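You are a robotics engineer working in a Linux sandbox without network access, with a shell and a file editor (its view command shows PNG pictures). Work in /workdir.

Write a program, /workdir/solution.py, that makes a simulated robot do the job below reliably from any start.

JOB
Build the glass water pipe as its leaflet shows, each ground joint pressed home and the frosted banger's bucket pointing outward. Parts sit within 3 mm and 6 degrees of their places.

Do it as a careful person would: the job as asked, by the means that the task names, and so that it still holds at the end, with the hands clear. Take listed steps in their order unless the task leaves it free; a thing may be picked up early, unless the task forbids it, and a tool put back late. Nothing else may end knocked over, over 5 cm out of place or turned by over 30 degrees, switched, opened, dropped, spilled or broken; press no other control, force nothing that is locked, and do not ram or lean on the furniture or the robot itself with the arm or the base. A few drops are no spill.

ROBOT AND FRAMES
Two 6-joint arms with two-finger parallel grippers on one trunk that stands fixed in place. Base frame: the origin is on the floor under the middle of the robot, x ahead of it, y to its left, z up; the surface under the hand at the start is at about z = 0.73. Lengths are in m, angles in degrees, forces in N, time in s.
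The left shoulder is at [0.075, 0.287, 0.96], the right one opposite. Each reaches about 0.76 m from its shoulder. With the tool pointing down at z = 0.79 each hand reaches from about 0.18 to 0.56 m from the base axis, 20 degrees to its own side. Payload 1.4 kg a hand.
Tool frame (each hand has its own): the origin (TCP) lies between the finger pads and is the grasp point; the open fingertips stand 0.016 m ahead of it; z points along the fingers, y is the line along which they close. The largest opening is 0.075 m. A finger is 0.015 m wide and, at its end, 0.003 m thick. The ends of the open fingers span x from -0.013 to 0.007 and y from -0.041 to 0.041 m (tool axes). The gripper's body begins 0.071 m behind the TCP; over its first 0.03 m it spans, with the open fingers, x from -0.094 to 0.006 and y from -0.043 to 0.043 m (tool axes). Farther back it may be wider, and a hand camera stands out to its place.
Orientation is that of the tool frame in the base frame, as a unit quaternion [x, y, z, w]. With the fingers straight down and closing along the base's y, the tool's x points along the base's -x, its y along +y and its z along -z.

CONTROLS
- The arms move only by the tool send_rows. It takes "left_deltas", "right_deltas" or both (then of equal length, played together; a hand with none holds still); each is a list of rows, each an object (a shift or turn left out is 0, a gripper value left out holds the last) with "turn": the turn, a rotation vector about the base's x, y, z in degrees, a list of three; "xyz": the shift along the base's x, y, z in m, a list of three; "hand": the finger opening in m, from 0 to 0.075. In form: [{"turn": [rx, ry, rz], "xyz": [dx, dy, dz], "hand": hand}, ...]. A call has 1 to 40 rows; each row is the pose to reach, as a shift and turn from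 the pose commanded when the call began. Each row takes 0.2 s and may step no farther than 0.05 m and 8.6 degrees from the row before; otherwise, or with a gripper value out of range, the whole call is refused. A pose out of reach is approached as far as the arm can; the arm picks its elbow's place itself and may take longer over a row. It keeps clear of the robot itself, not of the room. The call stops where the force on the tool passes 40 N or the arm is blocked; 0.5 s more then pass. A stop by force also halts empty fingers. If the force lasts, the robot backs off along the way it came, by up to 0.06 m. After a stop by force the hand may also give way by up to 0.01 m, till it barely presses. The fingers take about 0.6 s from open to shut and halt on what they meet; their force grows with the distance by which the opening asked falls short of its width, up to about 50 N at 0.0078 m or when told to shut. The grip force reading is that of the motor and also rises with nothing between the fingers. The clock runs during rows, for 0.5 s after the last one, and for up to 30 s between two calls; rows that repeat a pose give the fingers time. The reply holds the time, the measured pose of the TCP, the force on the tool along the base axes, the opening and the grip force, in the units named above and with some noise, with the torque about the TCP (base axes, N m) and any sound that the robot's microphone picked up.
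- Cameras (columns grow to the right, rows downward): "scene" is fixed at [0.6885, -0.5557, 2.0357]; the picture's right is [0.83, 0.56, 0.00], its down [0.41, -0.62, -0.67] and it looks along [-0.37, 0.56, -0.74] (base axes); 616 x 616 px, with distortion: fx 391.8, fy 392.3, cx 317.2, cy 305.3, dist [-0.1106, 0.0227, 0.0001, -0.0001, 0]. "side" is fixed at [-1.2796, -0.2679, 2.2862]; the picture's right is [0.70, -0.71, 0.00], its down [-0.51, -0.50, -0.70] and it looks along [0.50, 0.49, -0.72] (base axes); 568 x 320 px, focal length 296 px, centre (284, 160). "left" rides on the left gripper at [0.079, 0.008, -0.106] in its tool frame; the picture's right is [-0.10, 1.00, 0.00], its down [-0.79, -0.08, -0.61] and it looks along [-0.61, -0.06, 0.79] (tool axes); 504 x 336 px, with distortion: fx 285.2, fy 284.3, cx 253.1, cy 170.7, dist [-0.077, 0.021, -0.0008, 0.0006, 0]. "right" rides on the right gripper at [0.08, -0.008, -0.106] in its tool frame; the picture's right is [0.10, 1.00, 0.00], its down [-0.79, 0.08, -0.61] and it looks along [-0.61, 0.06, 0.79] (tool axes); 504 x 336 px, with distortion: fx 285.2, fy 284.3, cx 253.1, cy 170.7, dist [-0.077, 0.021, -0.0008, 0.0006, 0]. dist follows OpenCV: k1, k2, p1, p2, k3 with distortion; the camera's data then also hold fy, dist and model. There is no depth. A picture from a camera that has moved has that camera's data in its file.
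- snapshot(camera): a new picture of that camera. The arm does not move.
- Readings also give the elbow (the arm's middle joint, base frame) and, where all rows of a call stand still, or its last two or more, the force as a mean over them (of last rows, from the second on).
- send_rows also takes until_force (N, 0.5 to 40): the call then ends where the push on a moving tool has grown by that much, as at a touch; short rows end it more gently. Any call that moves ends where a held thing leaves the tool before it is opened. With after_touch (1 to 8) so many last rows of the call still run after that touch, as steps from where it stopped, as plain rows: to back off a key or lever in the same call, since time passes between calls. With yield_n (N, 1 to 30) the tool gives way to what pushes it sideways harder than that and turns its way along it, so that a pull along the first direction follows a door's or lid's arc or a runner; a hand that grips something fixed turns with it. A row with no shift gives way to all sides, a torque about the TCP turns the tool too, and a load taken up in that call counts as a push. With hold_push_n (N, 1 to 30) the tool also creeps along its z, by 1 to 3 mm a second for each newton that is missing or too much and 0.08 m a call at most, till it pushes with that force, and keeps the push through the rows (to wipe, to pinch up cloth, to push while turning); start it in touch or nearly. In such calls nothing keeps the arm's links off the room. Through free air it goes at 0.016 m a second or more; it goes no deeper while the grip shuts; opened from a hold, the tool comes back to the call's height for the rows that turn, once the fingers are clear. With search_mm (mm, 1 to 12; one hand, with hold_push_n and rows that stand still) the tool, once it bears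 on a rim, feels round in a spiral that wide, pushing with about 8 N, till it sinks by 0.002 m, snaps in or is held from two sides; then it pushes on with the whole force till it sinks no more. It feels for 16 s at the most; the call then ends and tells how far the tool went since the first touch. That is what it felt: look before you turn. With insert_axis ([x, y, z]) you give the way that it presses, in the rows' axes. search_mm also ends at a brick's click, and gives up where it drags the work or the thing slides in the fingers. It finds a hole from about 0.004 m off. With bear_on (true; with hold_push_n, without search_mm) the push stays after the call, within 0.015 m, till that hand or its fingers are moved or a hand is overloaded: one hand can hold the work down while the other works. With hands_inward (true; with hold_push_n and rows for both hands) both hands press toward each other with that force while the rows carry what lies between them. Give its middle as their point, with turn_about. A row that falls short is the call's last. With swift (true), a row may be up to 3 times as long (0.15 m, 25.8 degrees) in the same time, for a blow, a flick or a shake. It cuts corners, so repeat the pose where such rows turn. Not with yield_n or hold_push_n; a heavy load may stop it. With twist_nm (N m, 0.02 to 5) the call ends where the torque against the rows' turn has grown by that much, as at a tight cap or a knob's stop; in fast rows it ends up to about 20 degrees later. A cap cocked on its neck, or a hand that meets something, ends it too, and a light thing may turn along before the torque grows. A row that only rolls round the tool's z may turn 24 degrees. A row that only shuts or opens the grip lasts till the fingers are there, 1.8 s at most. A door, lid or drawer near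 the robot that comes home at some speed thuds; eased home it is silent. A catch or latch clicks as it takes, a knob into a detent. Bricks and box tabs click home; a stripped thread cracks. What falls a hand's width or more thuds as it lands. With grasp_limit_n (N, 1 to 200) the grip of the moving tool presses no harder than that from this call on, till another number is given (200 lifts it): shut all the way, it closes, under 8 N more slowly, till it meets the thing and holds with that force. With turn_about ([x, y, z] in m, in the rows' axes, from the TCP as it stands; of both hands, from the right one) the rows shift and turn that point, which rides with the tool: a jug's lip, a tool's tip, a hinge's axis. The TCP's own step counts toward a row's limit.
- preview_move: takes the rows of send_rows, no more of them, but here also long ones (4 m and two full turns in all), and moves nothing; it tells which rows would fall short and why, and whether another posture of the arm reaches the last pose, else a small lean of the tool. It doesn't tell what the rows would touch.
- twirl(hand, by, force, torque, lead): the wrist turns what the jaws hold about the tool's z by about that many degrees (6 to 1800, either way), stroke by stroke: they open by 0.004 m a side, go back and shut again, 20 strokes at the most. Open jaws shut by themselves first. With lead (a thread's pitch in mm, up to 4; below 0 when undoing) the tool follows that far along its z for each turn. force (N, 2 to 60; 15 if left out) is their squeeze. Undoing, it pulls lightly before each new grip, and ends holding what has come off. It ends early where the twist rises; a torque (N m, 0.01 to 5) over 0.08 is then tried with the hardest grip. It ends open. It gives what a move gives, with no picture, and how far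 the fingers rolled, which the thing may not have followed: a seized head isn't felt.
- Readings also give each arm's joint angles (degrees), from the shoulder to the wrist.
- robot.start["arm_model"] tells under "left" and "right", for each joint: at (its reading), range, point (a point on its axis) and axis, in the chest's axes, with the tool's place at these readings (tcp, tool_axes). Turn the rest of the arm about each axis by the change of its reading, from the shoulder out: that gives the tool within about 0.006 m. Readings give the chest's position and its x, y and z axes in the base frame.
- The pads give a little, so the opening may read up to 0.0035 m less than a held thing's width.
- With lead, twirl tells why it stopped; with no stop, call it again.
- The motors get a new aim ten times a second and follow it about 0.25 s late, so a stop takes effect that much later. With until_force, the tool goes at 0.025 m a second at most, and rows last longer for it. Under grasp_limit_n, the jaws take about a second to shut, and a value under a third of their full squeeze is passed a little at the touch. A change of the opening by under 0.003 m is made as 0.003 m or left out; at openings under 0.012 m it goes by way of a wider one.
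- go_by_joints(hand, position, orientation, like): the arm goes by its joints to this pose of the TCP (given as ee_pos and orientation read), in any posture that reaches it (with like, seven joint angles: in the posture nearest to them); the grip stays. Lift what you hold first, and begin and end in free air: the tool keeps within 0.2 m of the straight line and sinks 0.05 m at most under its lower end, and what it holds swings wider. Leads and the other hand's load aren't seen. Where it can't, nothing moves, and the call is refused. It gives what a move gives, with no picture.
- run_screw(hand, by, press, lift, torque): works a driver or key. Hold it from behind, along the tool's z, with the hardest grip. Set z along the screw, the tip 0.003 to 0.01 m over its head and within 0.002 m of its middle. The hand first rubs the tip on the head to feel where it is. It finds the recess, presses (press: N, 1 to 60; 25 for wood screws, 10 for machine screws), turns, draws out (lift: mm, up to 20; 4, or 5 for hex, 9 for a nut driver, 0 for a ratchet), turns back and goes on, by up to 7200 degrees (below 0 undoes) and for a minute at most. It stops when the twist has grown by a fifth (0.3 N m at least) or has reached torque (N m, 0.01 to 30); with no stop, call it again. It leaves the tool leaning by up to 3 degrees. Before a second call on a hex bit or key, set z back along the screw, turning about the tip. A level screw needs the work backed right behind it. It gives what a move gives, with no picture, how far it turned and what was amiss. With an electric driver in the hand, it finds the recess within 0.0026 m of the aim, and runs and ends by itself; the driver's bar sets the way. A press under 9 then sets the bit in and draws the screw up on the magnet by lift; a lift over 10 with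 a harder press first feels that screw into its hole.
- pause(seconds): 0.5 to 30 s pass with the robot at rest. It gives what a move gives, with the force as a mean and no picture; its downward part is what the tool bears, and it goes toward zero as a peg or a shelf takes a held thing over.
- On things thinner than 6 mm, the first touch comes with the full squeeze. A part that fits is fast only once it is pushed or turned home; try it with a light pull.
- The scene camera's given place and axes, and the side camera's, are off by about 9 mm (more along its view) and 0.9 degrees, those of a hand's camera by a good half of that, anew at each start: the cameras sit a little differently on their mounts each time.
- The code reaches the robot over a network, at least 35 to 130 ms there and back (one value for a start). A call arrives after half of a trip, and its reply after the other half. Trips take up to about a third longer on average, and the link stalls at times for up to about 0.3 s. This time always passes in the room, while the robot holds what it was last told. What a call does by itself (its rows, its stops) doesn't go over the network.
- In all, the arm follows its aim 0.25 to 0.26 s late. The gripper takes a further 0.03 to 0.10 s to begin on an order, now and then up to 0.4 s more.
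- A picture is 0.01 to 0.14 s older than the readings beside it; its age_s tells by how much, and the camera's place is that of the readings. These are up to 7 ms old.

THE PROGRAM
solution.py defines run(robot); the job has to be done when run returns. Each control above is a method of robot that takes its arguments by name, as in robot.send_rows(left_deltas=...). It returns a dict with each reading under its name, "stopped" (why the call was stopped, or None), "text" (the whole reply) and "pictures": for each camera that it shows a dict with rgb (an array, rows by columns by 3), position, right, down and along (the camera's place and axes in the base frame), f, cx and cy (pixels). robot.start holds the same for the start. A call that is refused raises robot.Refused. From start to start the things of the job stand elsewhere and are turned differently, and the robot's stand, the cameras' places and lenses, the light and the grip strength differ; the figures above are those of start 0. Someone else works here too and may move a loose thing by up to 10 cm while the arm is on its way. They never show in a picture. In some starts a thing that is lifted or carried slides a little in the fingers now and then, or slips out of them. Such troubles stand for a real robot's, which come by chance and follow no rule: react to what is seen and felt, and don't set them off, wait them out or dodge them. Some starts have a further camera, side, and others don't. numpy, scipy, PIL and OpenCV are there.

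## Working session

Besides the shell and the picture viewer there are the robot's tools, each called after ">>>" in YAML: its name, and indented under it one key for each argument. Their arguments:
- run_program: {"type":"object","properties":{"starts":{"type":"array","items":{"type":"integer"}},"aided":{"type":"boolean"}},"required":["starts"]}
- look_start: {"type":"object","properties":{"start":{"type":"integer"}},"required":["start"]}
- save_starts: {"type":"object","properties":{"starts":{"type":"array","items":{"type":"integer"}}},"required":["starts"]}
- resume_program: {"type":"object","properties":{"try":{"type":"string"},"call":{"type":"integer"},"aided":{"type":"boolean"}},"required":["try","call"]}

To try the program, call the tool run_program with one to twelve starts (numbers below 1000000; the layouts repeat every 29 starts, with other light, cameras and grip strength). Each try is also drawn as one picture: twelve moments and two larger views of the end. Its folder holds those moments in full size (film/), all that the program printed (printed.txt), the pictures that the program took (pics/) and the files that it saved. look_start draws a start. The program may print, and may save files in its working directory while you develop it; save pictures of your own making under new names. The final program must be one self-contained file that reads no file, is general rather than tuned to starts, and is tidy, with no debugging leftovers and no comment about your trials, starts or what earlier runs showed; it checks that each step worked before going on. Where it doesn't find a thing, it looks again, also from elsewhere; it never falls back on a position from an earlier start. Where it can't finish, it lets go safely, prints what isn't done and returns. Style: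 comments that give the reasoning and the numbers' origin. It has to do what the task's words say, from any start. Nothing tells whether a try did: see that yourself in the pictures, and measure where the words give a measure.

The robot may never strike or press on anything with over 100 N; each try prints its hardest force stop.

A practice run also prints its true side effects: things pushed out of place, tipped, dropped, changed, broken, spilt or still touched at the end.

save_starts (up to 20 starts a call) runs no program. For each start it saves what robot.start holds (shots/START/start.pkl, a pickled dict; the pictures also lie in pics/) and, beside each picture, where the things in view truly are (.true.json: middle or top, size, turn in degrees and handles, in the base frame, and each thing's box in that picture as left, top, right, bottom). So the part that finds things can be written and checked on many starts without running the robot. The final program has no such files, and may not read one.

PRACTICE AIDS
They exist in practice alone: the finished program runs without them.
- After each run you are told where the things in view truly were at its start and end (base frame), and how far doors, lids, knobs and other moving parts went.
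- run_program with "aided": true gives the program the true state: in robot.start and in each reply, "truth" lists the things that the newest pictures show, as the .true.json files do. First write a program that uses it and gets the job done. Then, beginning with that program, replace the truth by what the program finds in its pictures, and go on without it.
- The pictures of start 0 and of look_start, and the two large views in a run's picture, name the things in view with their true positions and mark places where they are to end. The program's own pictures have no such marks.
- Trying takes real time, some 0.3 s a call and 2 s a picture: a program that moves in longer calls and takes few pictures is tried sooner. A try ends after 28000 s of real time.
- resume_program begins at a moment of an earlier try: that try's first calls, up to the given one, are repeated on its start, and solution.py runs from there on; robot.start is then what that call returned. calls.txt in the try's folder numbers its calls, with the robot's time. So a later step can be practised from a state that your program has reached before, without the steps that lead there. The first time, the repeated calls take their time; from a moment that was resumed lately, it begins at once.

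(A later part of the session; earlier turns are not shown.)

View /tmp/a.png

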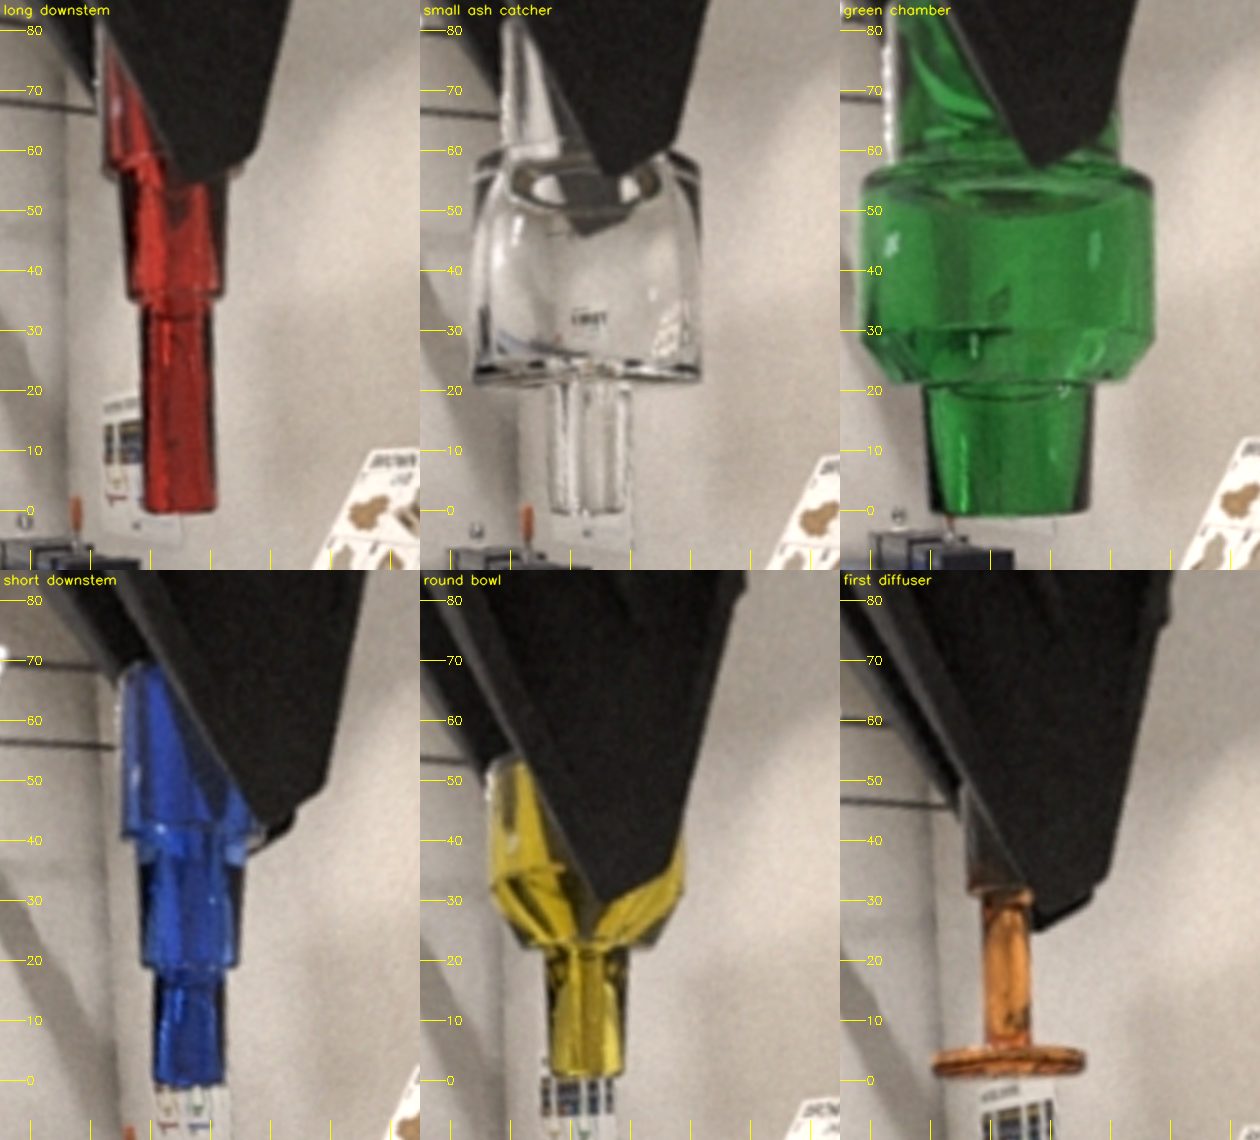

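View /tmp/b.png

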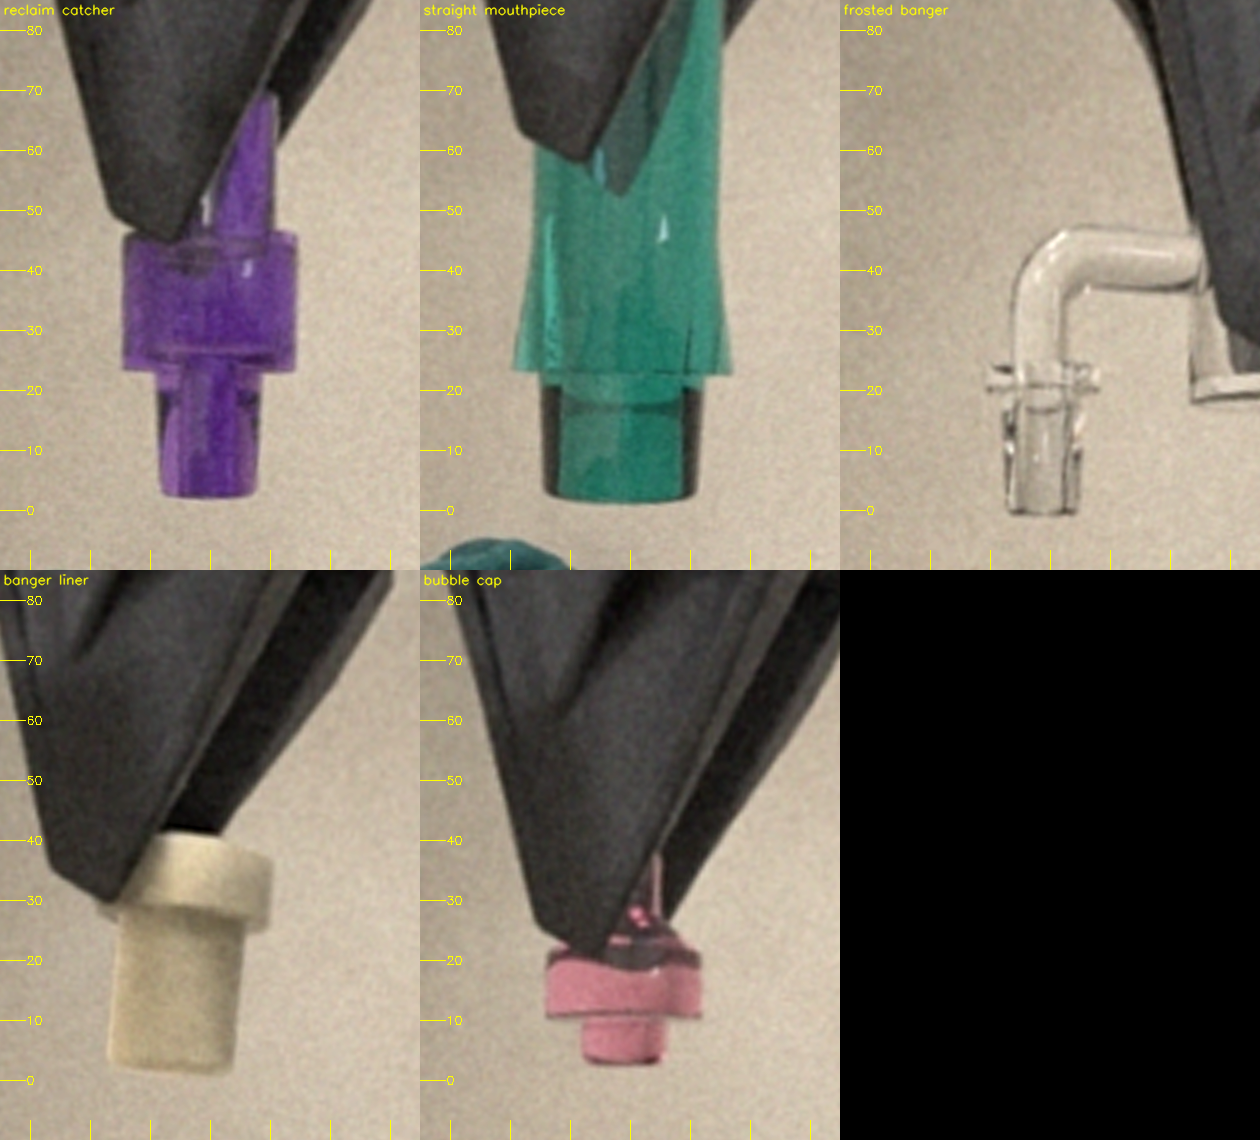

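```bash
cd /workdir; python3 - <<'EOF'
s=open('src/40_kit.py').read()
a=s.index('CHAMBER =');b=s.index('# rack (1 left')
s=s[:a]+'''CHAMBER = [(0, 13.1), (21, 14.1), (21, 19.5), (29, 24), (52, 24), (55, 18.5), (81, 18.5)]
DIFFUSER = [(0, 12.8), (3.5, 12.8), (3.5, 4), (30, 4), (30, 6), (47, 6)]
SHAPES = {
    "long downstem": [Lathe(RED, [(0, 6.1), (35, 6.1), (35, 8.1), (56, 9.1), (56, 11.7), (81, 11.7)])],
    "small ash catcher": [Lathe(CLEAR, [(0, 6.2), (21, 7.1), (21, 19), (55, 19), (55, 12.5), (79, 12.5)])],
    "short downstem": [Lathe(BLUE, [(0, 6.1), (19, 6.1), (19, 8.1), (40, 9.1), (40, 11.7), (65, 11.7)])],
    "round bowl": [Lathe(YELLOW, [(0, 6.2), (21, 7.1), (21, 11.3), (31, 16), (49, 16)])],
    "bowl lid": [Lathe(BLACK, [(0, 10), (8, 10), (8, 16), (12, 16), (12, 6.7), (27, 6.7)])],
    "first diffuser": [Lathe(AMBER, DIFFUSER)],
    "second diffuser": [Lathe(AMBER, DIFFUSER)],
    "blue chamber": [Lathe(BLUE, CHAMBER)],
    "green chamber": [Lathe(GREEN, CHAMBER)],
    "straight mouthpiece": [Lathe(TEAL, [(0, 13.1), (21, 14.1), (21, 18.8), (42, 15.8), (84, 15), (93, 20), (99, 20)])],
    "reclaim catcher": [Lathe(PURPLE, [(0, 8.1), (21, 9.1), (21, 15), (43, 15), (43, 11), (67, 11)])],
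    "frosted banger": [Lathe(CLEAR, [(0, 6.2), (21, 7.1), (21, 9.7), (24, 9.7), (24, 4.5), (34, 4.5)]),
                       rod(CLEAR, (0, 0, 34), (0, -3, 40.5), 4.5), rod(CLEAR, (0, -3, 40.5), (0, -10, 43.5), 4.5),
                       rod(CLEAR, (0, -10, 43.5), (0, -32, 43.5), 4.5),
                       Lathe(CLEAR, [(23, 15), (55, 15)], frame((0, -0.046, 0)))],
    "banger liner": [Lathe(IVORY, [(0, 10.8), (25, 10.8), (25, 15), (37, 15)])],
    "bubble cap": [Lathe(PINK, [(0, 7), (8, 7), (8, 13.5), (17, 13.5), (22, 10.5), (26, 6), (40, 6)])],
}
'''+s[b:]
open('src/40_kit.py','w').write(s)
EOF
cat >> devload.py <<'EOF'
def overlay(w,v,bodies=None,S=3,crop=None,spacing=3,flip=True):
    im=cv2.resize(v.rgb[...,::-1],None,fx=S,fy=S,interpolation=cv2.INTER_CUBIC);sc=w.screens()
    im=np.clip(im.astype('f')*200/np.percentile(im,90),0,255).astype('u1')
    for b in bodies or w.known_bodies():
        P,u,n,l=w.outline(v,b,sc,spacing)
        for x in (u+.5)*S-.5: cv2.circle(im,(int(x[0]*16),int(x[1]*16)),10,(0,255,255),-1,cv2.LINE_AA,4)
    if crop is not None:
        c,r=crop;c=np.clip((np.array(c)*S).astype(int),r*S,np.array(im.shape[1::-1])-r*S);im=im[c[1]-r*S:c[1]+r*S,c[0]-r*S:c[0]+r*S]
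    return np.ascontiguousarray(im[::-1,::-1]) if flip else im
def replay(R,e,w,fit=True):
    restore(w,e['before']);c,p=pic(e);a=w.arms[1 if c=='left' else -1];v=ClassicView(a,p)
    if fit:
        w.covariance[:]=0;w.covariance[a.states,a.states]=np.diag(np.r_[np.zeros(18),Arm.PLAY*2]**2)
        w.fit([(v,[w.base,*w.racks.values()])],(14,8,4,3))
    return v
EOF
cat > /tmp/t.py <<'EOF'
from devload import *
R=load(9);w=World()
E=[e for e in R['rec'] if e['call']=='snapshot' and not e['tag'].startswith(('show','own'))][2:]
ims=[]
for e in E[::7]:
    v=replay(R,e,w);u=v.project(v.arm.camera,carry(w.base.pose,(0,0,.04)))
    if v.inside(u,20): ims.append(overlay(w,v,[w.base],3,(u,85)))
mont(ims[:9],3)
EOF
python3 /tmp/t.py
```

```text
(no output)
```

View /tmp/a.png

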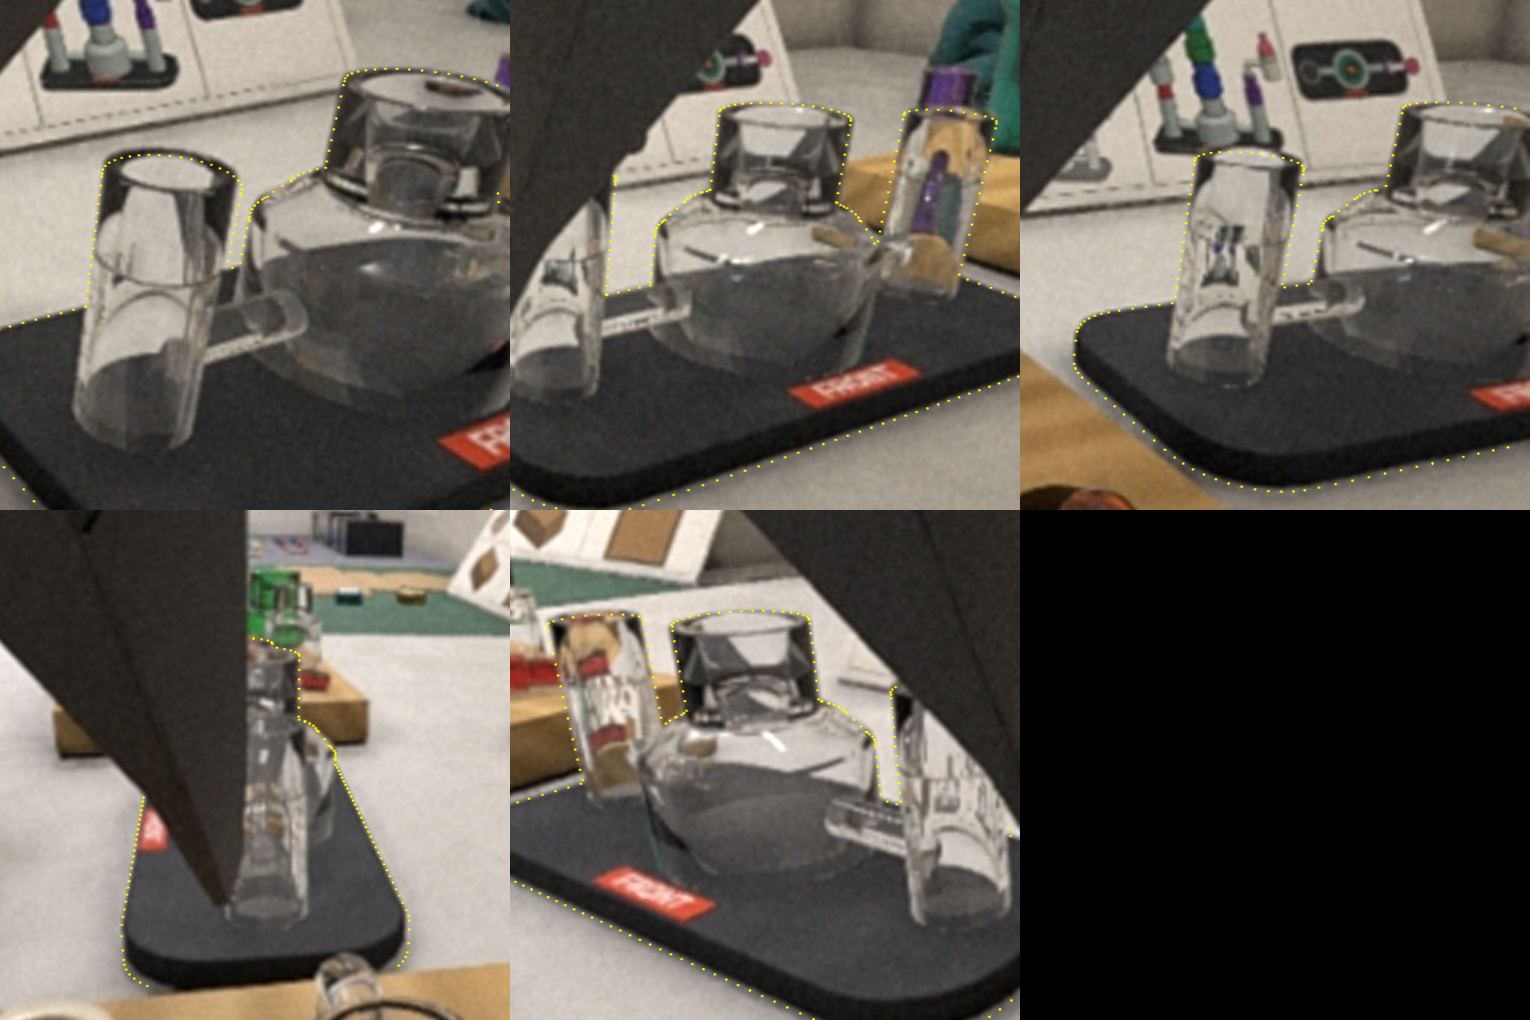

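```bash
cd /workdir; python3 - <<'EOF'
from show_truth import things
import json,glob
for s in (2,3,8,9,10,16,17,18,20,27):
    T=things(s);T=T if isinstance(T,list) else list(T.values())
    print(s,[(t['name'][:6],t['centre'][:2]) for t in T if t['name'] in('pipe base','first bamboo rack','second bamboo rack')])
print(T[0])
EOF
cat > e6.py <<'EOF'
exec_e5=None
SEATS={"first diffuser":("base",(0,0,57),28),"reclaim catcher":("base",(0,-80,55),21),"long downstem":("base",(0,80,20),56),
 "frosted banger":("reclaim catcher",(0,0,46),21),"blue chamber":("base",(0,0,64),21),"small ash catcher":("long downstem",(0,0,60),21),
 "banger liner":("frosted banger",(0,-46,30),25),"second diffuser":("blue chamber",(0,0,53),28),"short downstem":("small ash catcher",(0,0,39),40),
 "bubble cap":("banger liner",(0,0,29),8),"green chamber":("blue chamber",(0,0,60),21),"round bowl":("short downstem",(0,0,44),21),
 "straight mouthpiece":("green chamber",(0,0,60),21),"bowl lid":("round bowl",(0,0,41),8)}
GRIP={"long downstem":(75,11.7),"small ash catcher":(73,12.5),"short downstem":(59,11.7),"round bowl":(45,16),"bowl lid":(30,6.7),"first diffuser":(49,6),"second diffuser":(49,6),"blue chamber":(73,18.5),"green chamber":(73,18.5),"straight mouthpiece":(66,15.5),"reclaim catcher":(61,11),"frosted banger":(44,15),"banger liner":(44,15),"bubble cap":(42,6)}
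def clear(w,side,pose,op,ignore):
    p,r,tip=SPH(side,round(op,3));P=carry(pose,p);d=P[:,2]-TABLE_Z
    for b in w.known_bodies():
        if b not in ignore: d=np.minimum(d,clearance_from(b.solids,b.pose,P))
    return (d-r+np.where(tip&(p[:,2]>0),.004,0)).min()
import functools
SPH=functools.lru_cache(None)(hand_spheres)
def seat(w,n):
    p,o,d=SEATS[n];P=w.bodies[p].pose;return frame(carry(P,np.array(o)*MM),w.base.pose[:3,:3])
def plan(w,n):
    b=w.bodies[n];s=SLOTS[n][0];c=np.array([0,-.046 if 'frosted' in n else 0,GRIP[n][0]*MM]);op=2*GRIP[n][1]*MM+.02
    goal=seat(w,n);best=(-9,)
    for pitch in range(10,66,5):
        def scores(P,lift):
            out=[];p=carry(P,c)
            for yaw in np.arange(-100,101,10)*DEG+heading(P[:3,0]):
                G=frame(p,tool_axes(yaw,pitch*DEG));m=min(reach_margin(s,G),reach_margin(s,shifted(G,(0,0,lift))))/DEG
                out.append((-1 if m<3 else min(m/15,1+m/300,clear(w,s,G,op,[b])/.012)-.002*abs(yaw-heading(p-(.06,.3*s,0)))/DEG,yaw))
            return np.array(out)
        A,B=scores(b.pose,.06),scores(goal,SEATS[n][2]*MM+.025)
        if 'frosted' in n: i=j=np.minimum(A[:,0],B[:,0]).argmax()
        else: i,j=A[:,0].argmax(),B[:,0].argmax()
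        sc=min(A[i,0],B[j,0])-abs(pitch-25)*.003
        if sc>best[0]: best=(sc,pitch*DEG,A[i,1],B[j,1])
    print('=====',n,'plan',np.round(best[0],2),np.round(np.array(best[1:])/DEG));return best[1:]+(c,op)
def tell(H,b,msg=''):
    nm=b.name if 'diffuser' not in b.name else 'honeycomb diffuser';mid=carry(b.pose,b.solids[0].middle if 'frosted' not in nm else np.array([0,-.0257,.0275]))
    ts=[t for t in H.robot.last_truth if t['name']==nm];base=[t for t in H.robot.last_truth if t['name']=='pipe base']
    if ts:
        t=min(ts,key=lambda t:np.linalg.norm(t['centre']-mid));print('   truth',msg,t['centre'],'tilt',t['tilt'],'yaw',t['yaw'],t['foot_top_z'],'est-true',np.round((mid-t['centre'])*1e3,1),'est tilt %.1f'%(np.arccos(b.pose[2,2])/DEG),base and (base[0]['centre'],base[0]['yaw'],base[0]['tilt']));return t
    print('   truth',msg,'unseen')
def look(H,a,v=None,reaches=(14,8,4,3)):
    w=H.world;v=v or H.picture(a)
    q,c=w.fit([(v,[w.base,*w.racks.values()])],reaches);return v
def main(robot):
    w,H=setup(robot)
    key=tuple(np.round(w.base.pose[:2,3],3));mode=MODES.get(key,'A');print('mode',mode,key)
    for n in SEATS:
        robot.tag=n;s=SLOTS[n][0];a=w.arms[s];b=w.bodies[n]
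        pitch,y1,y2,c,op=plan(w,n)
        G=lambda:frame(carry(b.pose,c),tool_axes(y1,pitch))
        H.move(a,shifted(G(),(0,0,.13)),shifted(G(),(0,0,.045)),opening=op);look(H,a);H.settle(a,shifted(G(),(0,0,.045)))
        H.move(a,G(),stride=.015);look(H,a);H.settle(a,G())
        r=H.grip(a,0,grasp_limit_n=40);look(H,a);print('  grip',a.opening,r[a.name+'_finger_force'],brief(r),np.round((inverse(a.pose)@b.pose@frame(c))[:3,3]*1e3,1))
        loc=inverse(a.pose)@b.pose;w.put(b,a,loc,[0]*6)
        r=H.move(a,shifted(a.pose,(0,0,.05)),stride=.015);look(H,a);tell(H,b,'lifted')
        depth=SEATS[n][2]*MM
        def T(h,off=(0,0,0)):
            g=seat(w,n);ax=g[:3,:3] if 'frosted' in n else turn(UP*(y2-y1))@w.racks[s].pose[:3,:3]
            return frame(g[:3,3]+(0,0,h)+off,ax)@inverse(b.local)
        top=T(depth+.02);mid=shifted(a.pose,(0,0,max(top[2,3],.93)-a.pose[2,3]))
        H.move(a,mid,shifted(top,(0,0,mid[2,3]-top[2,3])),top);look(H,a);H.settle(a,T(depth+.015));look(H,a)
        t=tell(H,b,'above');off=np.zeros(3)
        if t:
            m=carry(b.pose,b.solids[0].middle if 'frosted' not in n else np.array([0,-.0257,.0275]));off[:2]=(m-t['centre'])[:2]
            if t['centre'][2]<.8 and b.pose[2,3]>.82: print('LOST');H.grip(a,op);H.move(a,mid);w.put(b,w.racks[s],slot_pose(n),[0]*6);continue
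        if mode=='C': off+=(.0018,.0018,0)
        H.move(a,T(depth+.005,off),stride=.01);H.settle(a,T(depth+.005,off));look(H,a);tell(H,b,'at rim')
        def rep(r,msg): print('  ',msg,'t=%.1f'%r['clock'],brief(r),'F',H.force(a),'left',np.round((b.pose-seat(w,n))[:3,3]*1e3,1),'open',a.opening)
        rep(H.reply,'before')
        if mode=='A':
            for h in (depth*.5,.003,-.003,-.008,-.014):
                r=H.move(a,T(h,off),stride=.004,until_force=12);rep(r,'down %.0f'%(h*1e3))
                if r['stopped']: break
            look(H,a);tell(H,b,'touch')
            r=H.play({a:[H.aim[a]]*8},hold_push_n=25,insert_axis=[0,0,-1]);rep(r,'push')
        elif mode=='D':
            r=H.play({a:[H.aim[a]]*20},hold_push_n=8,insert_axis=[0,0,-1],yield_n=2);rep(r,'push8');H.aim[a]=a.read;look(H,a);tell(H,b,'touch')
            r=H.play({a:[H.aim[a]]*8},hold_push_n=20,insert_axis=[0,0,-1]);rep(r,'push20')
        else:
            r=H.play({a:[H.aim[a]]*5},hold_push_n=20,search_mm=5,insert_axis=[0,0,-1]);rep(r,'search')
        H.aim[a]=a.read;look(H,a);tell(H,b,'pushed')
        r=H.grip(a,op);rep(r,'opened');p,o,d=SEATS[n]
        w.put(b,w.bodies[p],inverse(w.bodies[p].pose)@seat(w,n),[0]*6)
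        H.move(a,shifted(a.pose,(0,0,.035)),stride=.015);look(H,a);tell(H,b,'released')
        H.move(a,shifted(a.pose,(-.02,0,.04)),frame((.33,.27*s,max(1.0,a.pose[2,3])),tool_axes(0,.5)))
EOF
```

```text
2 [('first ', [0.523, 0.252]), ('second', [0.551, -0.302])]
3 [('first ', [0.421, 0.32]), ('pipe b', [0.448, 0.07]), ('second', [0.453, -0.213])]
8 [('first ', [0.478, 0.343]), ('second', [0.486, -0.192])]
9 [('first ', [0.454, 0.304]), ('second', [0.43, -0.232])]
10 [('first ', [0.478, 0.267]), ('second', [0.51, -0.233])]
16 [('first ', [0.476, 0.332])]
17 [('pipe b', [0.398, 0.02]), ('second', [0.408, -0.229])]
18 [('second', [0.392, -0.245]), ('pipe b', [0.398, 0.02])]
20 [('pipe b', [0.398, 0.07]), ('second', [0.391, -0.221])]
27 [('second', [0.461, -0.322]), ('pipe b', [0.448, -0.08])]
{'name': 'honeycomb diffuser', 'centre': [0.349, 0.113, 0.757], 'size': [0.026, 0.026, 0.047], 'yaw': -86.0, 'tilt': 0, 'foot_top_z': [0.734, 0.781], 'box': [-10, 97, 13, 120]}
```

```bash
cd /workdir; python3 - <<'EOF'
s=open('e5.py').read()
a=s.index('def setup');b=s.index('def look');c=s.index('def run');d=s.index('def pick')
open('devsetup.py','w').write('View=ClassicView\n'+s[a:b].replace("print(w.fit([(vs[s],[a])],(40,30,20,10,5,3)))","w.fit([(vs[s],[a])],(40,30,20,10,5,3))")+s[c:d])
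s=open('e6.py').read().replace("exec_e5=None","MODES={(.498,.02):'A',(.448,.07):'B',(.398,.02):'C',(.448,-.08):'D'}").replace("key=tuple(np.round(w.base.pose[:2,3],3))","key=tuple(robot.truth['pipe base']['centre'][:2])")
open('e6.py','w').write(s)
EOF
./mk.sh devsetup.py e6.py
```

```text
(no output)
```

>>> run_program:
  starts: [10,3,17,27]
  aided: true

```text
start 10: the program ran to its end; ended at 469 s after 456 calls; force stops 0; side effects: none; picture: runs/010_start10/film.png
truly, at the start (base frame, m): honeycomb diffuser middle [0.422, 0.194, 0.757], turned -85.0 degrees; honeycomb diffuser middle [0.451, -0.303, 0.757], turned -88.0 degrees; banger liner middle [0.445, -0.167, 0.752], turned -88.0 degrees; bubble cap middle [0.448, -0.235, 0.771], turned -88.0 degrees; bowl lid middle [0.416, 0.261, 0.764], turned -85.0 degrees; long downstem middle [0.546, 0.205, 0.774], turned -85.0 degrees; reclaim catcher middle [0.569, -0.162, 0.771], turned -88.0 degrees; blue chamber middle [0.575, -0.298, 0.778], turned -88.0 degrees; small ash catcher middle [0.539, 0.273, 0.777], turned -85.0 degrees; frosted banger middle [0.508, -0.19, 0.765], turned -88.0 degrees; short downstem middle [0.484, 0.199, 0.766], turned -85.0 degrees; green chamber middle [0.533, 0.34, 0.778], turned -85.0 degrees; round bowl middle [0.478, 0.267, 0.762], turned -85.0 degrees; straight mouthpiece middle [0.572, -0.23, 0.787], turned -88.0 degrees; first bamboo rack middle [0.478, 0.267, 0.744], turned -85.0 degrees; second bamboo rack middle [0.51, -0.233, 0.744], turned -88.0 degrees
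truly, at the end (base frame, m): honeycomb diffuser middle [0.482, 0.038, 0.812], turned -99.0 degrees; honeycomb diffuser middle [0.415, -0.318, 0.757], turned -90.0 degrees; banger liner middle [0.415, -0.181, 0.752], turned -90.0 degrees; bubble cap middle [0.416, -0.249, 0.771], turned -90.0 degrees; bowl lid middle [0.481, 0.196, 0.772], turned -163.0 degrees; long downstem middle [0.509, 0.097, 0.782], turned -94.0 degrees; reclaim catcher middle [0.587, 0.01, 0.744], turned 0.0 degrees; blue chamber middle [0.552, 0.043, 0.754], turned -47.0 degrees; small ash catcher middle [0.519, 0.277, 0.777], turned -88.0 degrees; frosted banger middle [0.529, -0.103, 0.743], turned -83.0 degrees; short downstem middle [0.459, 0.208, 0.767], turned -65.0 degrees; green chamber middle [0.251, 0.15, 0.753], turned 139.0 degrees; round bowl middle [0.454, 0.164, 0.758], turned 4.0 degrees; straight mouthpiece middle [0.566, -0.034, 0.749], turned 36.0 degrees; first bamboo rack middle [0.457, 0.275, 0.744], turned -88.0 degrees; second bamboo rack middle [0.477, -0.249, 0.744], turned -90.0 degrees
. ] left [  0.2  20.6 -35. ] open 0.033
   down -8 t=422.3 stops so far: 1 F [ 2.9  2.7 -0.3] left [  0.9  20.8 -37. ] open 0.033
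   down -14 t=423.5 stops so far: 1 F [-0.2  0.2  0.9] left [  0.4  20.5 -43.4] open 0.033
   truth touch [0.482, 0.009, 0.919] tilt 6 yaw -64.0 [0.867, 0.971] est-true [16.8 31.3  1.5] est tilt 0.7 ([0.479, 0.032, 0.772], -89.0, 0)
   push t=425.8 stops so far: 1 F [2.3 2.8 1. ] left [  0.9  20.2 -90.6] open 0.033
   truth pushed [0.482, 0.009, 0.872] tilt 6 yaw -64.0 [0.82, 0.924] est-true [15.5 33.9  1.7] est tilt 0.5 ([0.479, 0.032, 0.772], -89.0, 0)
   opened t=427.1 stops so far: 1 F [0.7 1.1 0. ] left [  0.6  24.1 -89.5] open 0.051
   truth released [0.567, -0.033, 0.749] tilt 89 yaw 37.0 [0.726, 0.773] est-true [-68.8  52.8 214.5] est tilt 0.0 ([0.479, 0.032, 0.772], -89.0, 0)
===== bowl lid plan 0.84 [ 60.  -5. -10.]
  grip 0.0106 32.7 stops so far: 1 [-9.8 -5.4  2.5]
   truth lifted [0.379, 0.272, 0.782] tilt 8 yaw -91.0 [0.765, 0.798] est-true [19.5 -8.4 -2.1] est tilt 5.8 ([0.479, 0.032, 0.772], -89.0, 0)
   truth above [0.466, 0.209, 0.856] tilt 4 yaw -95.0 [0.84, 0.871] est-true [18.  -9.8 -0.7] est tilt 1.0 ([0.479, 0.032, 0.772], -89.0, 0)
   truth at rim [0.484, 0.199, 0.846] tilt 4 yaw -95.0 [0.831, 0.861] est-true [18.3 -9.8 -0.2] est tilt 0.2 ([0.479, 0.032, 0.772], -89.0, 0)
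   before t=453.4 stops so far: 1 F [ 0.4 -0.5  0.6] left [ 18.3 -10.2  13.3] open 0.0103
   down 4 t=456.8 stops so far: 1 F [-0.8  0.5  1.7] left [  4.9  -7.2 -21.9] open 0.0103
   down 3 t=457.7 stops so far: 1 F [-3.   1.5  3.3] left [  5.5  -8.2 -22.4] open 0.0103
   down -3 t=458.9 stops so far: 1 F [-1.5  0.5  3.2] left [  9.7  -8.9 -23.2] open 0.0103
   down -8 t=460.2 stops so far: 1 F [-2.6 -0.1  6.6] left [ 12.5  -8.8 -24.1] open 0.0103
   down -14 t=461.4 stops so far: 1 F [-3.2  0.6  5.3] left [ 17.  -10.7 -24.1] open 0.0103
   truth touch [0.484, 0.198, 0.81] tilt 4 yaw -95.0 [0.795, 0.825] est-true [ 17.3 -10.9  -1.4] est tilt 0.9 ([0.479, 0.032, 0.772], -89.0, 0)
   push t=463.7 stops so far: 1 F [-4.9  1.2 10.8] left [ 31.8 -13.6 -55.9] open 0.0101
   truth pushed [0.493, 0.195, 0.781] tilt 24 yaw -94.0 [0.761, 0.8] est-true [ 24.2 -10.6  -1.8] est tilt 3.2 ([0.479, 0.032, 0.772], -89.0, 0)
   opened t=465.0 stops so far: 1 F [-0.2  0.3 11.1] left [ 30.4 -14.1 -59.5] open 0.033
   truth released [0.483, 0.2, 0.775] tilt 22 yaw -137.0 [0.754, 0.796] est-true [ 0.9 -0.6 57.5] est tilt 0.0 ([0.479, 0.032, 0.772], -89.0, 0)

start 3: the program ran to its end; ended at 601 s after 427 calls; force stops 2, the hardest at 40 N; side effects: none; picture: runs/010_start3/film.png
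truly, at the start (base frame, m): honeycomb diffuser middle [0.377, 0.239, 0.757], turned -77.0 degrees; honeycomb diffuser middle [0.384, -0.273, 0.757], turned -97.0 degrees; banger liner middle [0.399, -0.138, 0.752], turned -97.0 degrees; bubble cap middle [0.391, -0.206, 0.771], turned -97.0 degrees; bowl lid middle [0.361, 0.305, 0.764], turned -77.0 degrees; long downstem middle [0.497, 0.268, 0.774], turned -77.0 degrees; reclaim catcher middle [0.523, -0.153, 0.771], turned -97.0 degrees; small ash catcher middle [0.482, 0.334, 0.777], turned -77.0 degrees; frosted banger middle [0.458, -0.17, 0.765], turned -97.0 degrees; short downstem middle [0.437, 0.253, 0.766], turned -77.0 degrees; green chamber middle [0.466, 0.4, 0.778], turned -77.0 degrees; round bowl middle [0.421, 0.32, 0.762], turned -77.0 degrees; straight mouthpiece middle [0.515, -0.22, 0.787], turned -97.0 degrees; first bamboo rack middle [0.421, 0.32, 0.744], turned -77.0 degrees; pipe base middle [0.448, 0.07, 0.772], turned -90.0 degrees; second bamboo rack middle [0.453, -0.213, 0.744], turned -97.0 degrees
truly, at the end (base frame, m): honeycomb diffuser middle [0.437, 0.08, 0.813], turned -108.0 degrees; honeycomb diffuser middle [0.378, -0.285, 0.757], turned -92.0 degrees; banger liner middle [0.382, -0.15, 0.752], turned -102.0 degrees; bubble cap middle [0.38, -0.217, 0.771], turned -92.0 degrees; long downstem middle [0.506, 0.176, 0.745], turned -89.0 degrees; reclaim catcher middle [0.386, -0.085, 0.744], turned 118.0 degrees; blue chamber middle [0.52, 0.051, 0.756], turned 44.0 degrees; small ash catcher middle [0.509, 0.116, 0.748], turned -84.0 degrees; frosted banger middle [0.515, -0.009, 0.743], turned -122.0 degrees; short downstem middle [0.497, 0.155, 0.746], turned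 -78.0 degrees; green chamber middle [0.343, 0.023, 0.753], turned -136.0 degrees; round bowl middle [0.48, 0.162, 0.765], turned -142.0 degrees; straight mouthpiece middle [0.286, 0.105, 0.749], turned -86.0 degrees; second bamboo rack middle [0.443, -0.219, 0.744], turned -92.0 degrees; first bamboo rack middle [0.421, 0.32, 0.744], turned -77.0 degrees; pipe base middle [0.438, 0.075, 0.772], turned -87.0 degrees
.    0.2 -51. ] open 0.0519
   truth released [0.479, 0.162, 0.765] tilt 74 yaw -151.0 [0.742, 0.788] est-true [-31.2 -12.1 152.5] est tilt 0.0 ([0.438, 0.075, 0.772], -87.0, 0)
===== straight mouthpiece plan 1.01 [50. 13. 40.]
  grip 0.0343 36.2 stops so far: 2, the hardest at 40 N [-3.2  0.2 -0.8]
   truth lifted [0.499, -0.225, 0.826] tilt 5 yaw -92.0 [0.775, 0.878] est-true [10.6  2.4 -1.3] est tilt 1.3 ([0.438, 0.075, 0.772], -87.0, 0)
   truth above [0.435, 0.063, 0.997] tilt 4 yaw -65.0 [0.945, 1.048] est-true [10.5  7.6 -1.1] est tilt 0.7 ([0.438, 0.075, 0.772], -87.0, 0)
   truth at rim [0.448, 0.07, 0.991] tilt 4 yaw -65.0 [0.939, 1.042] est-true [10.6  7.8 -0.9] est tilt 0.1 ([0.438, 0.075, 0.772], -87.0, 0)
   before t=542.8 stops so far: 2, the hardest at 40 N F [0.6 0.  0.4] left [10.6  7.8 26.6] open 0.0343
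   search t=555.6 stops so far: 2, the hardest at 40 N F [-0.2 -0.4  2.3] left [ 18.5  13.1 -31.4] open 0.0343
   truth pushed [0.455, 0.072, 0.932] tilt 5 yaw -65.0 [0.881, 0.984] est-true [10.3  8.4  0.1] est tilt 3.4 ([0.438, 0.075, 0.772], -87.0, 0)
   opened t=557.0 stops so far: 2, the hardest at 40 N F [-0.2  0.1  0.6] left [ 16.    9.9 -42.7] open 0.0515
   truth released [0.459, 0.068, 0.926] tilt 5 yaw -62.0 [0.874, 0.978] est-true [-11.1   1.9  37.5] est tilt 0.0 ([0.438, 0.075, 0.772], -87.0, 0)
===== bowl lid plan 0.75 [ 60. -36. -20.]
  grip 0.0105 35.7 stops so far: 2, the hardest at 40 N [ 0.6  0.9 -0.2]
   truth lifted [0.358, 0.306, 0.813] tilt 5 yaw -79.0 [0.798, 0.829] est-true [-0.  -0.6 -0. ] est tilt 0.2 ([0.438, 0.075, 0.772], -87.0, 0)
   truth above [0.443, 0.15, 0.968] tilt 5 yaw -62.0 [0.953, 0.983] est-true [5.6 0.2 1.8] est tilt 0.3 ([0.438, 0.075, 0.772], -87.0, 0)
   truth at rim [0.447, 0.15, 0.959] tilt 5 yaw -63.0 [0.943, 0.974] est-true [ 5.8 -0.4  1.3] est tilt 0.4 ([0.438, 0.075, 0.772], -87.0, 0)
   before t=583.2 stops so far: 2, the hardest at 40 N F [-2.3  2.3 -1.5] left [ 4.9 -0.2 12.8] open 0.0105
   search t=596.0 stops so far: 2, the hardest at 40 N F [ 0.7 -0.3 -0.3] left [  5.4   0.2 -65.6] open 0.0105
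   truth pushed [0.448, 0.15, 0.881] tilt 4 yaw -63.0 [0.866, 0.896] est-true [6.7 1.4 1.9] est tilt 0.2 ([0.438, 0.075, 0.772], -87.0, 0)
   opened t=597.5 stops so far: 2, the hardest at 40 N F [0.4 1.2 0.2] left [  6.5   1.9 -65.1] open 0.0335
   truth released [0.456, 0.126, 0.755] tilt 120 yaw 36.0 [0.732, 0.778] est-true [ -8.2  23.9 192.5] est tilt 0.0 ([0.438, 0.075, 0.772], -87.0, 0)

start 17: the program ran to its end; ended at 509 s after 384 calls; force stops 2, the hardest at 40 N; side effects: none; picture: runs/010_start17/film.png
truly, at the start (base frame, m): honeycomb diffuser middle [0.314, 0.262, 0.757], turned -87.0 degrees; honeycomb diffuser middle [0.352, -0.302, 0.757], turned -85.0 degrees; banger liner middle [0.34, -0.166, 0.752], turned -85.0 degrees; bubble cap middle [0.346, -0.234, 0.771], turned -85.0 degrees; bowl lid middle [0.31, 0.33, 0.764], turned -87.0 degrees; long downstem middle [0.437, 0.269, 0.774], turned -87.0 degrees; reclaim catcher middle [0.464, -0.156, 0.771], turned -85.0 degrees; blue chamber middle [0.475, -0.291, 0.778], turned -85.0 degrees; small ash catcher middle [0.433, 0.337, 0.777], turned -87.0 degrees; frosted banger middle [0.404, -0.186, 0.765], turned -85.0 degrees; short downstem middle [0.375, 0.266, 0.766], turned -87.0 degrees; green chamber middle [0.43, 0.405, 0.778], turned -87.0 degrees; round bowl middle [0.372, 0.333, 0.762], turned -87.0 degrees; straight mouthpiece middle [0.47, -0.223, 0.787], turned -85.0 degrees; pipe base middle [0.398, 0.02, 0.772], turned -90.0 degrees; second bamboo rack middle [0.408, -0.229, 0.744], turned -85.0 degrees
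truly, at the end (base frame, m): honeycomb diffuser middle [0.47, 0.049, 0.74], turned 42.0 degrees; honeycomb diffuser middle [0.347, -0.313, 0.757], turned -81.0 degrees; banger liner middle [0.325, -0.177, 0.752], turned -81.0 degrees; bubble cap middle [0.336, -0.244, 0.771], turned -79.0 degrees; bowl lid middle [0.29, 0.347, 0.764], turned -89.0 degrees; long downstem middle [0.539, 0.019, 0.74], turned 36.0 degrees; reclaim catcher middle [0.529, -0.099, 0.744], turned -47.0 degrees; blue chamber middle [0.483, -0.041, 0.753], turned -130.0 degrees; small ash catcher middle [0.479, 0.138, 0.748], turned -173.0 degrees; frosted banger middle [0.381, -0.092, 0.748], turned -105.0 degrees; short downstem middle [0.353, 0.28, 0.766], turned -89.0 degrees; green chamber middle [0.401, 0.027, 0.834], turned -130.0 degrees; round bowl middle [0.352, 0.347, 0.762], turned -94.0 degrees; straight mouthpiece middle [0.4, 0.027, 0.905], turned -57.0 degrees; first bamboo rack middle [0.352, 0.348, 0.744], turned -89.0 degrees; second bamboo rack middle [0.396, -0.235, 0.744], turned -81.0 degrees
 at 40 N [ 0.3 -1.1 -1. ]
   truth lifted [0.352, 0.347, 0.762] tilt 0 yaw -94.0 [0.738, 0.787] est-true [ 23.  -15.8  47.6] est tilt 0.3 []
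   truth above [0.352, 0.347, 0.762] tilt 0 yaw -94.0 [0.738, 0.787] est-true [ 23.8 -83.2  76.5] est tilt 0.3 []
   truth at rim [0.352, 0.347, 0.762] tilt 0 yaw -94.0 [0.738, 0.787] est-true [  50.4 -164.    66.3] est tilt 0.3 ([0.401, 0.028, 0.772], -91.0, 0)
   before t=433.6 stops so far: 2, the hardest at 40 N F [-0.6 -0.9 -0.1] left [ 26.4 -82.4  25.8] open 0.0148
   search t=446.2 stops so far: 2, the hardest at 40 N F [-0.8  0.3  1.4] left [ 25.9 -82.6 -49.5] open 0.0141
   truth pushed [0.352, 0.347, 0.762] tilt 0 yaw -94.0 [0.738, 0.787] est-true [  49.7 -165.1   -9.1] est tilt 0.2 ([0.401, 0.028, 0.772], -91.0, 0)
   opened t=447.9 stops so far: 2, the hardest at 40 N F [0.  0.5 0.5] left [ 25.5 -83.2 -49.5] open 0.0521
   truth released [0.352, 0.347, 0.762] tilt 0 yaw -94.0 [0.738, 0.787] est-true [ 24.1 -81.7  40.5] est tilt 0.0 ([0.401, 0.028, 0.772], -91.0, 0)
===== straight mouthpiece plan 1.04 [35. 15. 40.]
  grip 0.0361 32.5 stops so far: 2, the hardest at 40 N [-3.4 -0.6  0.3]
   truth lifted [0.452, -0.226, 0.825] tilt 1 yaw -81.0 [0.775, 0.875] est-true [11.4 -0.1  0.2] est tilt 1.4 []
   truth above [0.389, 0.018, 1.0] tilt 0 yaw -56.0 [0.95, 1.05] est-true [ 9.3  2.9 -1.4] est tilt 0.5 ([0.401, 0.028, 0.772], -91.0, 0)
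   truth at rim [0.399, 0.025, 0.993] tilt 1 yaw -56.0 [0.943, 1.043] est-true [11.2  1.2 -1.4] est tilt 0.1 ([0.401, 0.028, 0.772], -91.0, 0)
   before t=470.9 stops so far: 2, the hardest at 40 N F [-1.7 -0.9 -1.5] left [12.3  5.3 28.1] open 0.0361
   search t=483.6 stops so far: 2, the hardest at 40 N F [0.5 0.  0.2] left [ 12.9   5.9 -50.7] open 0.0361
   truth pushed [0.4, 0.025, 0.915] tilt 1 yaw -56.0 [0.865, 0.965] est-true [10.5  2.1 -1.8] est tilt 0.4 ([0.401, 0.028, 0.772], -91.0, 0)
   opened t=484.9 stops so far: 2, the hardest at 40 N F [0.5 1.8 0.5] left [ 12.8   7.1 -50.9] open 0.0509
   truth released [0.4, 0.027, 0.905] tilt 0 yaw -57.0 [0.855, 0.954] est-true [-2.  -6.2 58.5] est tilt 0.0 ([0.401, 0.028, 0.772], -91.0, 0)
===== bowl lid plan 0.73 [ 60. -47. -40.]
  grip 0.0 10.9 stops so far: 2, the hardest at 40 N [ 1.4 -1.5 -0.3]
   truth lifted [0.29, 0.347, 0.764] tilt 0 yaw -89.0 [0.751, 0.778] est-true [ 19.  -19.7  45.9] est tilt 0.2 []
   truth above [0.29, 0.347, 0.764] tilt 0 yaw -89.0 [0.751, 0.778] est-true [ 86.  -82.5  91.2] est tilt 0.3 []
LOST

start 27: the program ran to its end; ended at 446 s after 412 calls; force stops 2, the hardest at 40 N; side effects: none; picture: runs/010_start27/film.png
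truly, at the start (base frame, m): honeycomb diffuser middle [0.349, 0.113, 0.757], turned -86.0 degrees; honeycomb diffuser middle [0.404, -0.394, 0.757], turned -86.0 degrees; banger liner middle [0.394, -0.258, 0.752], turned -86.0 degrees; bubble cap middle [0.399, -0.326, 0.771], turned -86.0 degrees; bowl lid middle [0.344, 0.181, 0.764], turned -86.0 degrees; long downstem middle [0.473, 0.122, 0.774], turned -86.0 degrees; reclaim catcher middle [0.517, -0.249, 0.771], turned -86.0 degrees; blue chamber middle [0.527, -0.385, 0.778], turned -86.0 degrees; small ash catcher middle [0.467, 0.19, 0.777], turned -86.0 degrees; frosted banger middle [0.457, -0.278, 0.765], turned -86.0 degrees; short downstem middle [0.411, 0.117, 0.766], turned -86.0 degrees; green chamber middle [0.462, 0.258, 0.778], turned -86.0 degrees; round bowl middle [0.406, 0.185, 0.762], turned -86.0 degrees; straight mouthpiece middle [0.522, -0.317, 0.787], turned -86.0 degrees; second bamboo rack middle [0.461, -0.322, 0.744], turned -86.0 degrees; pipe base middle [0.448, -0.08, 0.772], turned -90.0 degrees
truly, at the end (base frame, m): honeycomb diffuser middle [0.417, -0.073, 0.81], turned -80.0 degrees; honeycomb diffuser middle [0.5, -0.049, 0.74], turned -46.0 degrees; banger liner middle [0.363, -0.257, 0.752], turned -94.0 degrees; bubble cap middle [0.365, -0.325, 0.771], turned -90.0 degrees; bowl lid middle [0.324, 0.198, 0.764], turned -90.0 degrees; long downstem middle [0.562, 0.035, 0.74], turned 142.0 degrees; reclaim catcher middle [0.483, -0.178, 0.744], turned -50.0 degrees; blue chamber middle [0.609, -0.051, 0.771], turned 173.0 degrees; small ash catcher middle [0.519, -0.007, 0.748], turned 41.0 degrees; frosted banger middle [0.414, -0.195, 0.748], turned -130.0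 degrees; short downstem middle [0.385, 0.132, 0.767], turned -91.0 degrees; green chamber middle [0.484, -0.112, 0.754], turned -96.0 degrees; round bowl middle [0.385, 0.264, 0.771], turned 11.0 degrees; straight mouthpiece middle [0.488, -0.324, 0.787], turned -90.0 degrees; first bamboo rack middle [0.386, 0.199, 0.744], turned -90.0 degrees; second bamboo rack middle [0.426, -0.325, 0.744], turned -90.0 degrees
8 stops so far: 2, the hardest at 40 N F [0.6 0.2 1.2] left [ 19.3 -15.4 -72. ] open 0.0574
   truth released [0.481, -0.11, 0.754] tilt 95 yaw -98.0 [0.728, 0.781] est-true [-32.9  29.8 140.5] est tilt 0.0 ([0.417, -0.068, 0.772], -97.0, 0)
===== round bowl plan 0.95 [ 55. -16. -30.]
  grip 0.0269 37.2 stops so far: 2, the hardest at 40 N [ 0.8 -1.2 -0.1]
   truth lifted [0.375, 0.203, 0.792] tilt 8 yaw -90.0 [0.766, 0.819] est-true [ 21.9 -12.5  -0.7] est tilt 3.2 ([0.417, -0.068, 0.772], -97.0, 0)
   truth above [0.385, 0.264, 0.771] tilt 73 yaw 11.0 [0.744, 0.799] est-true [  27.3 -144.    65.6] est tilt 0.3 ([0.417, -0.068, 0.772], -97.0, 0)
   truth at rim [0.385, 0.264, 0.771] tilt 73 yaw 11.0 [0.744, 0.799] est-true [  54.4 -289.4   56.9] est tilt 0.3 ([0.417, -0.068, 0.772], -97.0, 0)
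   before t=383.4 stops so far: 2, the hardest at 40 N F [0.1 0.3 1.2] left [  28.1 -143.1   25.4] open 0.0008
   push8 t=388.1 stops so far: 2, the hardest at 40 N F [-0.9  1.   6.6] left [  33.3 -150.5  -28.5] open 0.0008
   truth touch [0.385, 0.264, 0.771] tilt 73 yaw 11.0 [0.744, 0.799] est-true [  60.4 -296.3    4.6] est tilt 2.2 ([0.417, -0.068, 0.772], -97.0, 0)
   push20 t=390.5 stops so far: 2, the hardest at 40 N F [-0.9 -1.1  7.5] left [  57.5 -173.4  -35.8] open 0.0006
   truth pushed [0.385, 0.264, 0.771] tilt 73 yaw 11.0 [0.744, 0.799] est-true [  80.8 -317.2   -4.6] est tilt 9.2 ([0.417, -0.068, 0.772], -97.0, 0)
   opened t=396.5 stops so far: 2, the hardest at 40 N F [-1.8  0.2 11.7] left [  60.5 -170.3  -34.3] open 0.0058
   truth released [0.385, 0.264, 0.771] tilt 73 yaw 11.0 [0.744, 0.799] est-true [  26.3 -146.2   31.5] est tilt 0.0 ([0.418, -0.074, 0.772], -96.0, 0)
===== straight mouthpiece plan 1.06 [30. -6. 30.]
  grip 0.0 28.2 stops so far: 2, the hardest at 40 N [ 6.9 -3.   2. ]
   truth lifted [0.481, -0.324, 0.791] tilt 11 yaw -91.0 [0.738, 0.843] est-true [19.2  6.4 12.3] est tilt 4.3 []
   truth above [0.488, -0.324, 0.787] tilt 0 yaw -90.0 [0.738, 0.837] est-true [-41.2 243.6 214.3] est tilt 0.1 ([0.417, -0.073, 0.772], -95.0, 0)
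LOST
===== bowl lid plan 0.76 [ 60.  14. -30.]
  grip 0.0 0.0 stops so far: 2, the hardest at 40 N [-8.3  1.7 -0.4]
   truth lifted [0.324, 0.198, 0.764] tilt 0 yaw -90.0 [0.751, 0.778] est-true [ 4.4  3.3 72.6] est tilt 6.0 ([0.417, -0.073, 0.772], -95.0, 0)
   truth above [0.324, 0.198, 0.764] tilt 0 yaw -90.0 [0.751, 0.778] est-true [ 84.3 -81.4  89. ] est tilt 0.4 ([0.417, -0.073, 0.772], -95.0, 0)
LOST
```

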